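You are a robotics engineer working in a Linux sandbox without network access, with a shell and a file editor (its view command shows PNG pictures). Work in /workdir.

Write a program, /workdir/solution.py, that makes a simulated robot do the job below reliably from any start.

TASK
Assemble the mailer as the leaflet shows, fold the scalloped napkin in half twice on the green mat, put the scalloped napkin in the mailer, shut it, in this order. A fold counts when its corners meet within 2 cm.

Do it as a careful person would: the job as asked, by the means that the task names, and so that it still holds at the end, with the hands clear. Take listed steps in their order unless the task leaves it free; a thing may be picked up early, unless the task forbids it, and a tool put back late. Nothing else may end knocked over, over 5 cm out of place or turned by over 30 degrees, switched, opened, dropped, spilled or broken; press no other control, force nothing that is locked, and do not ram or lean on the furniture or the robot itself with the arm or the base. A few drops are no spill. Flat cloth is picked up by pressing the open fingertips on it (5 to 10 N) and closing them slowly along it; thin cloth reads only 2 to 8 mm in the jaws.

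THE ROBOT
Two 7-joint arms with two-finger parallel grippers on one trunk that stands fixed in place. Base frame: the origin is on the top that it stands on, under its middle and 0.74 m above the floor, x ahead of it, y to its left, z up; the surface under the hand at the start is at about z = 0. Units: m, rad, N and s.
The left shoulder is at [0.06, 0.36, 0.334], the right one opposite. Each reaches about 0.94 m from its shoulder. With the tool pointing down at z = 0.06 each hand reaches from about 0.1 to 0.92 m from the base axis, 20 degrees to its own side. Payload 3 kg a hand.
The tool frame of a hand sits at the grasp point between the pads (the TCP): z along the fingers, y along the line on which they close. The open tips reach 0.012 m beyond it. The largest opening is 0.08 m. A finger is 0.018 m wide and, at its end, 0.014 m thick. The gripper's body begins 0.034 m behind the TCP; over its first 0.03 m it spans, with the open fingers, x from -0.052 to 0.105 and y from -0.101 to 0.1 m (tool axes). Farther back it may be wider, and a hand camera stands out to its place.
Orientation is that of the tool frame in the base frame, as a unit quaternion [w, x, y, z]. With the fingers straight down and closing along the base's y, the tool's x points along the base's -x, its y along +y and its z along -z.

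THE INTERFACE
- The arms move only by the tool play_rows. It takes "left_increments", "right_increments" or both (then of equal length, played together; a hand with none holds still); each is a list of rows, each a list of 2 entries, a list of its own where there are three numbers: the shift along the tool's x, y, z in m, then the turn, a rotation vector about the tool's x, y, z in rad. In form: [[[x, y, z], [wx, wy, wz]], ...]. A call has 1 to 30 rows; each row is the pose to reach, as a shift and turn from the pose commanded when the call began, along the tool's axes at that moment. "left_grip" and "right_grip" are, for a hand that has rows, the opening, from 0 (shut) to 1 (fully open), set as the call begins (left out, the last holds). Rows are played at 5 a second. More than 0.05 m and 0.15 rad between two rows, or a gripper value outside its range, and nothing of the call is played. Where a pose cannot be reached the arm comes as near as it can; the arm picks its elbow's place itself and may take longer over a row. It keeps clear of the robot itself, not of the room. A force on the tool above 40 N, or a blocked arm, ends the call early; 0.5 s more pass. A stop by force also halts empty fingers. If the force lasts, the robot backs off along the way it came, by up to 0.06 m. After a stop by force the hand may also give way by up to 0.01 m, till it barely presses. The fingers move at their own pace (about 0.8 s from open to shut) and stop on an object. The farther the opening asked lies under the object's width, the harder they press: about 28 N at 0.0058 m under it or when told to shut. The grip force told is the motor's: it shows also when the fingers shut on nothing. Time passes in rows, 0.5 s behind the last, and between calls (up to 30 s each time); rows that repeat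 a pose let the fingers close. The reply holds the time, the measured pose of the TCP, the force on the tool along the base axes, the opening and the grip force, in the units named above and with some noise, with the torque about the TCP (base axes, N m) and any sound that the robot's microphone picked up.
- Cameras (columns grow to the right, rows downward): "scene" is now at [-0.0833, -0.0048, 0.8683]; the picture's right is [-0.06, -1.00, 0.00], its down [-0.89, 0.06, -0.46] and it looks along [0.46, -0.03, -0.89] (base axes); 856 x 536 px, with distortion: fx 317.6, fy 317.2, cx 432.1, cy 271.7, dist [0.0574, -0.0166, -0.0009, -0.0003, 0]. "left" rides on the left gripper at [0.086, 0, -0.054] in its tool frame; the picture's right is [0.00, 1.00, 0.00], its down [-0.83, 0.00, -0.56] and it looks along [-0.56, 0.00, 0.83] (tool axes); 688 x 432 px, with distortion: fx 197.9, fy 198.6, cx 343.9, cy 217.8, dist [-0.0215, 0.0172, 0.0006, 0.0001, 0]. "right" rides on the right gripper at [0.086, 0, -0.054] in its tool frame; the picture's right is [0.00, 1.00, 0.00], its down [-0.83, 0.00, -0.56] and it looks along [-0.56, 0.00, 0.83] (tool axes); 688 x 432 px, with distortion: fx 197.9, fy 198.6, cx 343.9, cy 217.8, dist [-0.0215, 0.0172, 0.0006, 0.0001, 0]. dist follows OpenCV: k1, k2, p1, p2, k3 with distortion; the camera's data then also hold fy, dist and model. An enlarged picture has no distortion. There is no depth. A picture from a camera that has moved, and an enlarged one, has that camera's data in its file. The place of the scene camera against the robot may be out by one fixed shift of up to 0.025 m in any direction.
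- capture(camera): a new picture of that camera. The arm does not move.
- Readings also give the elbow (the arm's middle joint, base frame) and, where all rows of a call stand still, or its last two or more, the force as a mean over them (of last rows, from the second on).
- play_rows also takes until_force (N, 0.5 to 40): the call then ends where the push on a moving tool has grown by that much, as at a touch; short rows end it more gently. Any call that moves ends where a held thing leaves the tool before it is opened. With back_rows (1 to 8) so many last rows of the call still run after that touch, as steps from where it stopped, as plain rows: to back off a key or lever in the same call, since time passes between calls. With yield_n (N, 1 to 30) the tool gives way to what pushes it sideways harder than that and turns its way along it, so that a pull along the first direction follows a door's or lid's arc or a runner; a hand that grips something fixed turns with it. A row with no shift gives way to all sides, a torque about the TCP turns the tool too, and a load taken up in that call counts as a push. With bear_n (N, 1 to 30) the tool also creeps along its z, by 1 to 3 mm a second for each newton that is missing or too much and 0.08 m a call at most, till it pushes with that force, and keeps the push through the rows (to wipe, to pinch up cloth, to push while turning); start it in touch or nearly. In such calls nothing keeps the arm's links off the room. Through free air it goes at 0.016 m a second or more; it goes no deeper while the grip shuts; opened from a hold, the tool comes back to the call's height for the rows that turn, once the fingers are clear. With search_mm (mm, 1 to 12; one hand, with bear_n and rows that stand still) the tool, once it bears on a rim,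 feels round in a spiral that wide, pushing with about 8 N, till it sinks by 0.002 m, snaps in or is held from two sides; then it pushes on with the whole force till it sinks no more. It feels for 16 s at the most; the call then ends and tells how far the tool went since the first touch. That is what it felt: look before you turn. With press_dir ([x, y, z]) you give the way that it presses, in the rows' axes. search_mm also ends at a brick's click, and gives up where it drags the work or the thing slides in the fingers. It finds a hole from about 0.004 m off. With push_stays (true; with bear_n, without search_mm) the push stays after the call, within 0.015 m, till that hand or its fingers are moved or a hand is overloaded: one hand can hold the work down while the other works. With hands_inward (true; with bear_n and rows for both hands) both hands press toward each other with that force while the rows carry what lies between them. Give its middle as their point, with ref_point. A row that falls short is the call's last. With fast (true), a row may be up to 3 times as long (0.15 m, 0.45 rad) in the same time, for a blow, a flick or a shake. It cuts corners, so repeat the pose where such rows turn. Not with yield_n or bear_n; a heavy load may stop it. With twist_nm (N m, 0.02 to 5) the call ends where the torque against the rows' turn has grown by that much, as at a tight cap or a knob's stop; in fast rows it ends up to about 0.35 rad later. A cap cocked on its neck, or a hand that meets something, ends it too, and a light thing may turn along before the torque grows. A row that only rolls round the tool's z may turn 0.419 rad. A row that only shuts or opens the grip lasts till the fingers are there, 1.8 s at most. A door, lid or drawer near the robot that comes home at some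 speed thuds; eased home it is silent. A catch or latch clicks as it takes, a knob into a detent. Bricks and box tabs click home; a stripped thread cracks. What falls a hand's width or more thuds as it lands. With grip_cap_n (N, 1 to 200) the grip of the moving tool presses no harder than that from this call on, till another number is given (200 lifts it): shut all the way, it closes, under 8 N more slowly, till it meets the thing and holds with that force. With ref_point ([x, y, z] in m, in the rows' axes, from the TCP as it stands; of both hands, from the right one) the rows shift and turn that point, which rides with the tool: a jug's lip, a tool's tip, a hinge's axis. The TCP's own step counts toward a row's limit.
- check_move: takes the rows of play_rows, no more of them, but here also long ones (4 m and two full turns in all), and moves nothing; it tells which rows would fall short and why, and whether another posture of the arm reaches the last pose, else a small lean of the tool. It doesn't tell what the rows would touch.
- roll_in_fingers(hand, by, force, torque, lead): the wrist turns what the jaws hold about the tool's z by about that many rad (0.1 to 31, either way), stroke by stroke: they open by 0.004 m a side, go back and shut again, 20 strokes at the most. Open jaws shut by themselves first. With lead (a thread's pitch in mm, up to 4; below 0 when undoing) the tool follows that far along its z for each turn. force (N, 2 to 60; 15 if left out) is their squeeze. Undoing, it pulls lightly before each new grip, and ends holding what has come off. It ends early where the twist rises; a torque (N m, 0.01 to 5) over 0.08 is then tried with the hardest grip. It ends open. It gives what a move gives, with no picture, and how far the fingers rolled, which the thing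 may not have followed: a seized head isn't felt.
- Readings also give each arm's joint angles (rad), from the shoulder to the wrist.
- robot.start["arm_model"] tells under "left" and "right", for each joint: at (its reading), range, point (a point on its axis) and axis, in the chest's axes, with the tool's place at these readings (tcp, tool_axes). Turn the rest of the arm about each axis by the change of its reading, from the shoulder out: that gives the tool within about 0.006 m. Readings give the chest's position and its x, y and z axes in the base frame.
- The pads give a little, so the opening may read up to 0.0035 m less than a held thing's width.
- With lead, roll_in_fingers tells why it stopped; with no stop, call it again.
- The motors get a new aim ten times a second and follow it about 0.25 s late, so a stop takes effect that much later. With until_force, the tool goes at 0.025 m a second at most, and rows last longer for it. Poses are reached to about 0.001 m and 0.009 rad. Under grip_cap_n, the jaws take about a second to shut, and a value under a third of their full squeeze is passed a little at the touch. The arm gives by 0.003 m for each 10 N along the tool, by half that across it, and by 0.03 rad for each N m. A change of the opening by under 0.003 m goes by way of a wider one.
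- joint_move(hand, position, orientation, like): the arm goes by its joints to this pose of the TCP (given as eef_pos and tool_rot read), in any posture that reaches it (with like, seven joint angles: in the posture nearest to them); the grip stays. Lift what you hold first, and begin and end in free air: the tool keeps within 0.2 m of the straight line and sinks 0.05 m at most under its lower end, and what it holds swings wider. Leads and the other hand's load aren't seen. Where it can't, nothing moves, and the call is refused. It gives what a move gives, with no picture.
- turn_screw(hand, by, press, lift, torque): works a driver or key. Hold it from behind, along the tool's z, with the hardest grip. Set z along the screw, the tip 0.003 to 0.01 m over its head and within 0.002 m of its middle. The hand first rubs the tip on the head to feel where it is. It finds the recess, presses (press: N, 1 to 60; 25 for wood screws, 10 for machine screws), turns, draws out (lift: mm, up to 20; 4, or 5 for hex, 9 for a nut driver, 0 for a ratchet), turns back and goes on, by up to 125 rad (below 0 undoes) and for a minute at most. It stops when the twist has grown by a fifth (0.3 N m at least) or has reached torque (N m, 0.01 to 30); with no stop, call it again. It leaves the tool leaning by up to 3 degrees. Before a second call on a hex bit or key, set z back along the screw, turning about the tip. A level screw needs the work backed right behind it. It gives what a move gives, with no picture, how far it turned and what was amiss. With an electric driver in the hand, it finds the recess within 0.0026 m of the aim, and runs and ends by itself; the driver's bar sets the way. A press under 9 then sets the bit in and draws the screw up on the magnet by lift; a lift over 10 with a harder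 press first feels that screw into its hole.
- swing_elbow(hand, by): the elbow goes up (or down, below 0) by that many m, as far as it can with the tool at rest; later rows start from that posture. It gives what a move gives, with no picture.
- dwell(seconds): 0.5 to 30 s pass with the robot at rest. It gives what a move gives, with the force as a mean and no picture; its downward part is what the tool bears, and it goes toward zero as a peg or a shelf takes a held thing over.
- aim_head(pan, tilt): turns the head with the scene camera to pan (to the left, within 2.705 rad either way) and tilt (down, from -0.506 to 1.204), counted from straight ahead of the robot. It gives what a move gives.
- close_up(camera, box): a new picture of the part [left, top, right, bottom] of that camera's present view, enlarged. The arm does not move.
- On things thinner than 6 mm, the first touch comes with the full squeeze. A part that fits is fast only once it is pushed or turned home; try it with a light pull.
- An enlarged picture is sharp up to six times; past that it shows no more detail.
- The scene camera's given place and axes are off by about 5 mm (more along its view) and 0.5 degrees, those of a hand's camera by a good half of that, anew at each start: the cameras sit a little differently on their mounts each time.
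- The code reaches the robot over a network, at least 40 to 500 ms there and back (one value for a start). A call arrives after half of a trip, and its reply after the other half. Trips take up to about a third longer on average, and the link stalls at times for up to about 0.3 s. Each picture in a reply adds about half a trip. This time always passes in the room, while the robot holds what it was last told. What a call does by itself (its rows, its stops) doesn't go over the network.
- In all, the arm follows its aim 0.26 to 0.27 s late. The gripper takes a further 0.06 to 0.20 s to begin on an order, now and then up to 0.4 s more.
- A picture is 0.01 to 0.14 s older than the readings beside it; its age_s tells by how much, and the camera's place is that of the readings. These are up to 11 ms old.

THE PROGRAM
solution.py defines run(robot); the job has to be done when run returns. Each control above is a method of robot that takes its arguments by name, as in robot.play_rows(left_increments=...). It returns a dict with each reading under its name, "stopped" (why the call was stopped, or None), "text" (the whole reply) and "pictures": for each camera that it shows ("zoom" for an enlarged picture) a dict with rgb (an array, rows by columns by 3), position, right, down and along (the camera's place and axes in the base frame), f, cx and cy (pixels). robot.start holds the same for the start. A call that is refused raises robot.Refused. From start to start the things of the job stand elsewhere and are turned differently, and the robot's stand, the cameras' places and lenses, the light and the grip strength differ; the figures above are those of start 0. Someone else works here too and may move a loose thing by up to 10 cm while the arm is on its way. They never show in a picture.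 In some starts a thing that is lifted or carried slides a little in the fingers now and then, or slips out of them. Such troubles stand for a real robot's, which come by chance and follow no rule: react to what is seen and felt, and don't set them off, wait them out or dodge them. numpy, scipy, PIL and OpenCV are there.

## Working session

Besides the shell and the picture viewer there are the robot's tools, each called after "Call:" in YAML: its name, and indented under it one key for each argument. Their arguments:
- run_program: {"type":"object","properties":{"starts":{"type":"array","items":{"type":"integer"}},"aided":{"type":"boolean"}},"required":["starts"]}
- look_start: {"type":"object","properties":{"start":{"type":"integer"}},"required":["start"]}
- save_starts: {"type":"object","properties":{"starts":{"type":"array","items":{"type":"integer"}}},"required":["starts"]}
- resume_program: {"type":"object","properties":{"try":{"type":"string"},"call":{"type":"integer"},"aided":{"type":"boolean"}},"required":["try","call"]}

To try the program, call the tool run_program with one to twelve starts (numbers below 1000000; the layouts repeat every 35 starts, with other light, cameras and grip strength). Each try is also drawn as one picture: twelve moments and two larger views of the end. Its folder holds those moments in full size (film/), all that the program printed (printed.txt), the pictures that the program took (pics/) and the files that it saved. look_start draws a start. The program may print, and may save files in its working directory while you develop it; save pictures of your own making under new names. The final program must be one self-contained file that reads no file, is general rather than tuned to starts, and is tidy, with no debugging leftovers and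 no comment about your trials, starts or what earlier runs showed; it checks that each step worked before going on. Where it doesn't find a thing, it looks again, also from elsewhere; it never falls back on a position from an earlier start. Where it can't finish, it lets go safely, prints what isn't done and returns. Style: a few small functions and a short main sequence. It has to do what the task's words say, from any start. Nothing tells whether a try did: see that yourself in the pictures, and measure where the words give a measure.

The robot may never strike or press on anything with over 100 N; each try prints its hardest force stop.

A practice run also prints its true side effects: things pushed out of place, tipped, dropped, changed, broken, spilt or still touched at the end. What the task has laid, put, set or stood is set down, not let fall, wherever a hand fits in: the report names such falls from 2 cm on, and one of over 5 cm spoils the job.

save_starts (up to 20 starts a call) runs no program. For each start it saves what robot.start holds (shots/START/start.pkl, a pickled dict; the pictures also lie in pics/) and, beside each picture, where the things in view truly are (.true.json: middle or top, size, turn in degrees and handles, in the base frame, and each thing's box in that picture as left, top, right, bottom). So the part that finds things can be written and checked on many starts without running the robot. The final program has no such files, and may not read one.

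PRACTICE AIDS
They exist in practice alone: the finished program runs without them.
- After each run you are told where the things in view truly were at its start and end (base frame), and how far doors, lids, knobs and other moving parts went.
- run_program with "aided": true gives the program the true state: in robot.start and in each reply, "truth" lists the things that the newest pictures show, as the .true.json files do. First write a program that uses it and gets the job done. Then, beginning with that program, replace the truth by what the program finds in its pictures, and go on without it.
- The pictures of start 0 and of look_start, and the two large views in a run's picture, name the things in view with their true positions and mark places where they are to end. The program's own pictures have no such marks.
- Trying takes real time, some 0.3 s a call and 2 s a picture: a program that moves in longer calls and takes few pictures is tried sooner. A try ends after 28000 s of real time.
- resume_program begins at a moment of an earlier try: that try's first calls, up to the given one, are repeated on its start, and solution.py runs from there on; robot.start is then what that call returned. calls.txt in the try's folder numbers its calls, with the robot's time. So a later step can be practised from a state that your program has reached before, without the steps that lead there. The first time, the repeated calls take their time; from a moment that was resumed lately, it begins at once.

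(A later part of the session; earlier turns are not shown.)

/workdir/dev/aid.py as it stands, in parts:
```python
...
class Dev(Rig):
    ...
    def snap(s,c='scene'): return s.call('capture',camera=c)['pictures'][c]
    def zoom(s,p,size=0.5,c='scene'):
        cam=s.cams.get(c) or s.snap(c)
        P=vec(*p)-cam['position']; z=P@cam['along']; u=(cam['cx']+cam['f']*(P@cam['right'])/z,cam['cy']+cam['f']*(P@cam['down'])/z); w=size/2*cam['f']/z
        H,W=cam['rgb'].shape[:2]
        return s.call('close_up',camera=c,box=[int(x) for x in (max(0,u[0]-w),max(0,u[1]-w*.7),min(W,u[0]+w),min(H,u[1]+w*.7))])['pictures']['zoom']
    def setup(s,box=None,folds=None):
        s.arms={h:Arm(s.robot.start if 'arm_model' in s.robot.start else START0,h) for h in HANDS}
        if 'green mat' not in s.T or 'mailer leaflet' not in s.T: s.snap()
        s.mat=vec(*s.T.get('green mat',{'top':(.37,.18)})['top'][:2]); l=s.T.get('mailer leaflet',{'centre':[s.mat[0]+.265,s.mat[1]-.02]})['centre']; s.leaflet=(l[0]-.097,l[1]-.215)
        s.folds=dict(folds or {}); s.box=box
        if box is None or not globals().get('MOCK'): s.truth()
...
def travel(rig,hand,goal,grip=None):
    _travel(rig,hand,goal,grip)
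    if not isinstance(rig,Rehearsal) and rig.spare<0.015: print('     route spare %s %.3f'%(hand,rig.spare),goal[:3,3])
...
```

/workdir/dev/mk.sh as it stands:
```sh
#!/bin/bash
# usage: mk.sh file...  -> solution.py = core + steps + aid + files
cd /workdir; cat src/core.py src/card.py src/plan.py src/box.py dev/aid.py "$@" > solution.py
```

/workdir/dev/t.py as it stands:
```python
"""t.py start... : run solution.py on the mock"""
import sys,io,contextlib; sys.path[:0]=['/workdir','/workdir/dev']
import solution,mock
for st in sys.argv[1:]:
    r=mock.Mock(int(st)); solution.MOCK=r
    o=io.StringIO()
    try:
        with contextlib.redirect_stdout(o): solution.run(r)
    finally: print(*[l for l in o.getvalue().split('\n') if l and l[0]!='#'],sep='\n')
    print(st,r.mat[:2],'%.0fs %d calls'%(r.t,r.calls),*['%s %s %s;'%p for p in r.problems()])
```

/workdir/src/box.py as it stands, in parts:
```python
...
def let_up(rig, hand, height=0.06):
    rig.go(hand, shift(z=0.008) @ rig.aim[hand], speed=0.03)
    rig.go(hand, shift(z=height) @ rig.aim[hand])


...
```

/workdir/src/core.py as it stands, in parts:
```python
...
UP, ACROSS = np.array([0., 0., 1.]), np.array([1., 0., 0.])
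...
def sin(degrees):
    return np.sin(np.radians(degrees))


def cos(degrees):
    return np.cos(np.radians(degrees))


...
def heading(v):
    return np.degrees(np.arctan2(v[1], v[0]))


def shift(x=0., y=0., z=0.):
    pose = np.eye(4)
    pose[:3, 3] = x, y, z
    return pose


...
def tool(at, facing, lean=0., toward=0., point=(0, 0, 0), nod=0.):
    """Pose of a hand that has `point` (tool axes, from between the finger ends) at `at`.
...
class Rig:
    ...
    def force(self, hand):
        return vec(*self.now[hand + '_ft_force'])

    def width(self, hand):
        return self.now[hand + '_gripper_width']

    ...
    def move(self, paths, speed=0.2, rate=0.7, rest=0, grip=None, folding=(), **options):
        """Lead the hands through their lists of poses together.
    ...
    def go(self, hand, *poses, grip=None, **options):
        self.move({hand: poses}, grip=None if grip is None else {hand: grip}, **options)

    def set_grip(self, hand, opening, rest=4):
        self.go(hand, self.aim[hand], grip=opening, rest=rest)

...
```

```bash
cd /workdir; cat > dev/n4.py <<'E'
def pinch(rig, spots, opening, newtons):
    for hand,pose in spots.items(): travel(rig,hand,shift(z=.02)@pose,opening)
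    rig.move({h:[shift(z=.003)@p] for h,p in spots.items()},speed=.05)
    rig.move({h:[shift(z=-.002)@p] for h,p in spots.items()},speed=.01,rest=2)
    for _ in range(3):
        miss={h:newtons-rig.force(h)[2] for h in spots}
        if max(map(abs,miss.values()))<1.5: break
        rig.move({h:[shift(z=-.0004*np.clip(m,-6,6))@rig.aim[h]] for h,m in miss.items()},rest=2)
    rig.move({h:[rig.aim[h]] for h in spots},grip={h:0 for h in spots},rest=6)
def nap(r,tag,park=True):
    if park:
        if r.aim['left'][2,3]<.15: travel(r,'left',tool((.36,r.mat[1]+.33,.25),150))
        travel(r,'right',tool((.42,r.mat[1]-.3,.2),190))
    r.zoom([*r.mat,0],.45); t=r.T['scalloped napkin']; print(tag,np.round((np.array(t['own_corners'])-[*r.mat,0])*1000).astype(int).tolist(),t.get('lies_open'),t['top_z']); return np.array(t['own_corners'])
def flip(r,A,B,facing,w,c,high,newtons=9,z0=.005):
    d=(B-A)*[1,1,0]; d/=np.linalg.norm(d); A=A+c*d; B=B-(w/2+c)*d; A[2]=z0; B[2]=z0+.003
    pinch(r,{'right':tool(A,facing)},w,newtons)
    r.go('right',*[tool(A+(B-A)*u+UP*z*high,facing) for u,z in((0,.1),(.06,.45),(.25,.87),(.5,1),(.75,.75),(.92,.3),(1,0))],speed=.08,rest=1)
    r.set_grip('right',.03,rest=2)
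    r.go('right',shift(*(.02*d+.002*UP))@r.aim['right'],shift(*(.035*d+.04*UP))@r.aim['right'],speed=.06)
def drape(r,spots,way,w,newtons,half=.1225,look=False):
    pinch(r,spots,w,newtons); L=half-w/2
    def via(steps,**k): r.move({h:[shift(*(a*way+z*UP))@p for a,z in steps] for h,p in spots.items()},**k)
    via([(0,.03),(.3*L,.8*L),(L+.01,L+.03)],speed=.1,rest=4)
    if look: r.zoom([*r.mat,.06],.5)
    via([((L+.01)*(1-sin(u)),(L-.003)*cos(u)+.003) for u in range(0,91,15)],speed=.06,rest=1)
    r.move({h:[r.aim[h]] for h in spots},grip={h:.03 for h in spots},rest=3)
    r.move({h:[shift(*(-.01*way+.04*UP))@r.aim[h]] for h in spots},speed=.08)
def run(robot):
    r=Dev(robot); r.verbose=False; r.setup(); M=globals().get('MOCK')
    key=int(round(heading(r.box[:,0])%360))
    off,w1,style,w2,pick,w3=V=VAR.get(key,VAR[174]); print('variant',V)
    C=np.array(r.T['scalloped napkin']['own_corners'])
    get=lambda sx,sy:C[np.argmax((C-C.mean(0))@[sx,sy,0])]
    mid=C.mean(0); mid[2]=.004; far=(get(1,1)+get(1,-1))/2-mid; far[2]=0; far/=np.linalg.norm(far); left=np.cross(UP,far); a=heading(far)
    drape(r,{'left':tool(mid+off*left,a+90,nod=15,point=(.005,0,0)),'right':tool(mid-off*left,a-90,nod=15,point=(.005,0,0))},far,w1,7,look=True)
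    C=nap(r,'fold1')
    if M: C=np.array([mid+.11*far+s*.122*left for s in(1,1,-1,-1)])
    s=(C-mid)@left; Lc,Rc=C[s>0].mean(0)-.06*far,C[s<0].mean(0)-.06*far
    if style=='flip': flip(r,Lc,Rc,180+a,w2,.007,.06)
    else:
        m=(Lc+Rc)/2; m[2]=.005; drape(r,{'right':tool(m,180+a)},-left,w2,9,look=True)
    C=nap(r,'fold2')
    if M: C=np.array([Rc+.06*far]*4)
    m=C.mean(0)-.06*far+.06*left; m[2]=.008
    m+=pick*left
    pinch(r,{'right':tool(m,180+a)},w3,10); print('width',r.width('right'))
    r.go('right',shift(z=.15)@r.aim['right'],speed=.1,rest=2); r.snap('left'); nap(r,'up',False)
    d=np.sign(pick)*left; L=.06+abs(pick)-w3/2
    r.go('right',*[tool(m+.04*left-d*L*(1-sin(u))+UP*((L-.003)*cos(u)+.003),180+a) for u in range(0,91,15)],speed=.06,rest=1)
    r.set_grip('right',max(w3,.03),rest=3); let_up(r,'right')
    nap(r,'laid')
VAR={174:(.085,.035,'flip',.04,0,.05),133:(.10,.03,'ridge',.04,0,.08),161:(.07,.04,'ridge',.06,.045,.04),200:(.085,.025,'flip',.03,-.045,.04),
     216:(.085,.035,'ridge',.03,.055,.04),204:(.085,.045,'flip',.05,-.055,.05)}
E
dev/mk.sh dev/n4.py; python3 dev/t.py 12 0 21 25 22 4 2>&1 | cut -c1-220
```

```text
variant (0.085, 0.035, 'flip', 0.04, 0, 0.05)
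fold1 [[-133, 121, 4], [-127, -124, 4], [120, -119, 4], [114, 125, 4]] 1.0 0.004
fold2 [[-133, 121, 4], [-127, -124, 4], [120, -119, 4], [114, 125, 4]] 1.0 0.004
width 0.002
up [[-133, 121, 4], [-127, -124, 4], [120, -119, 4], [114, 125, 4]] 1.0 0.004
laid [[-133, 121, 4], [-127, -124, 4], [120, -119, 4], [114, 125, 4]] 1.0 0.004
12 [0.37 0.18] 102s 50 calls
variant (0.1, 0.03, 'ridge', 0.04, 0, 0.08)
     route spare left 0.001 [0.3617 0.1791 0.0373]
fold1 [[-133, 121, 4], [-127, -124, 4], [120, -119, 4], [114, 125, 4]] 1.0 0.004
fold2 [[-133, 121, 4], [-127, -124, 4], [120, -119, 4], [114, 125, 4]] 1.0 0.004
width 0.002
up [[-133, 121, 4], [-127, -124, 4], [120, -119, 4], [114, 125, 4]] 1.0 0.004
laid [[-133, 121, 4], [-127, -124, 4], [120, -119, 4], [114, 125, 4]] 1.0 0.004
0 [0.37 0.08] 107s 52 calls
variant (0.07, 0.04, 'ridge', 0.06, 0.045, 0.04)
fold1 [[-133, 121, 4], [-127, -124, 4], [120, -119, 4], [114, 125, 4]] 1.0 0.004
fold2 [[-133, 121, 4], [-127, -124, 4], [120, -119, 4], [114, 125, 4]] 1.0 0.004
width 0.002
up [[-133, 121, 4], [-127, -124, 4], [120, -119, 4], [114, 125, 4]] 1.0 0.004
laid [[-133, 121, 4], [-127, -124, 4], [120, -119, 4], [114, 125, 4]] 1.0 0.004
21 [0.37 0.08] 106s 52 calls travel:10 arms bulge/bulge 0.017; pinch:2 arms j6/bulge 0.017; pinch:3 arms fore/bulge 0.016; pinch:7 arms fore/bulge 0.015; pinch:8 arms fore/bulge 0.015; via:0 arms bulge/bulge 0.009; drape
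variant (0.085, 0.025, 'flip', 0.03, -0.045, 0.04)
fold1 [[-133, 121, 4], [-127, -124, 4], [120, -119, 4], [114, 125, 4]] 1.0 0.004
fold2 [[-133, 121, 4], [-127, -124, 4], [120, -119, 4], [114, 125, 4]] 1.0 0.004
width 0.002
up [[-133, 121, 4], [-127, -124, 4], [120, -119, 4], [114, 125, 4]] 1.0 0.004
laid [[-133, 121, 4], [-127, -124, 4], [120, -119, 4], [114, 125, 4]] 1.0 0.004
25 [0.37 0.08] 103s 50 calls
variant (0.085, 0.035, 'ridge', 0.03, 0.055, 0.04)
fold1 [[-133, 121, 4], [-127, -124, 4], [120, -119, 4], [114, 125, 4]] 1.0 0.004
fold2 [[-133, 121, 4], [-127, -124, 4], [120, -119, 4], [114, 125, 4]] 1.0 0.004
width 0.002
up [[-133, 121, 4], [-127, -124, 4], [120, -119, 4], [114, 125, 4]] 1.0 0.004
laid [[-133, 121, 4], [-127, -124, 4], [120, -119, 4], [114, 125, 4]] 1.0 0.004
22 [0.37 0.28] 107s 50 calls
variant (0.085, 0.045, 'flip', 0.05, -0.055, 0.05)
fold1 [[-133, 121, 4], [-127, -124, 4], [120, -119, 4], [114, 125, 4]] 1.0 0.004
fold2 [[-133, 121, 4], [-127, -124, 4], [120, -119, 4], [114, 125, 4]] 1.0 0.004
width 0.002
up [[-133, 121, 4], [-127, -124, 4], [120, -119, 4], [114, 125, 4]] 1.0 0.004
laid [[-133, 121, 4], [-127, -124, 4], [120, -119, 4], [114, 125, 4]] 1.0 0.004
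4 [0.32 0.13] 104s 50 calls
```

```bash
cd /workdir; sed -i 's/nod=15,point/nod=15+7*(off<.08),point/g' dev/n4.py; dev/mk.sh dev/n4.py; python3 dev/t.py 21 2>&1 | tail -1| cut -c1-220
```

```text
21 [0.37 0.08] 108s 52 calls
```

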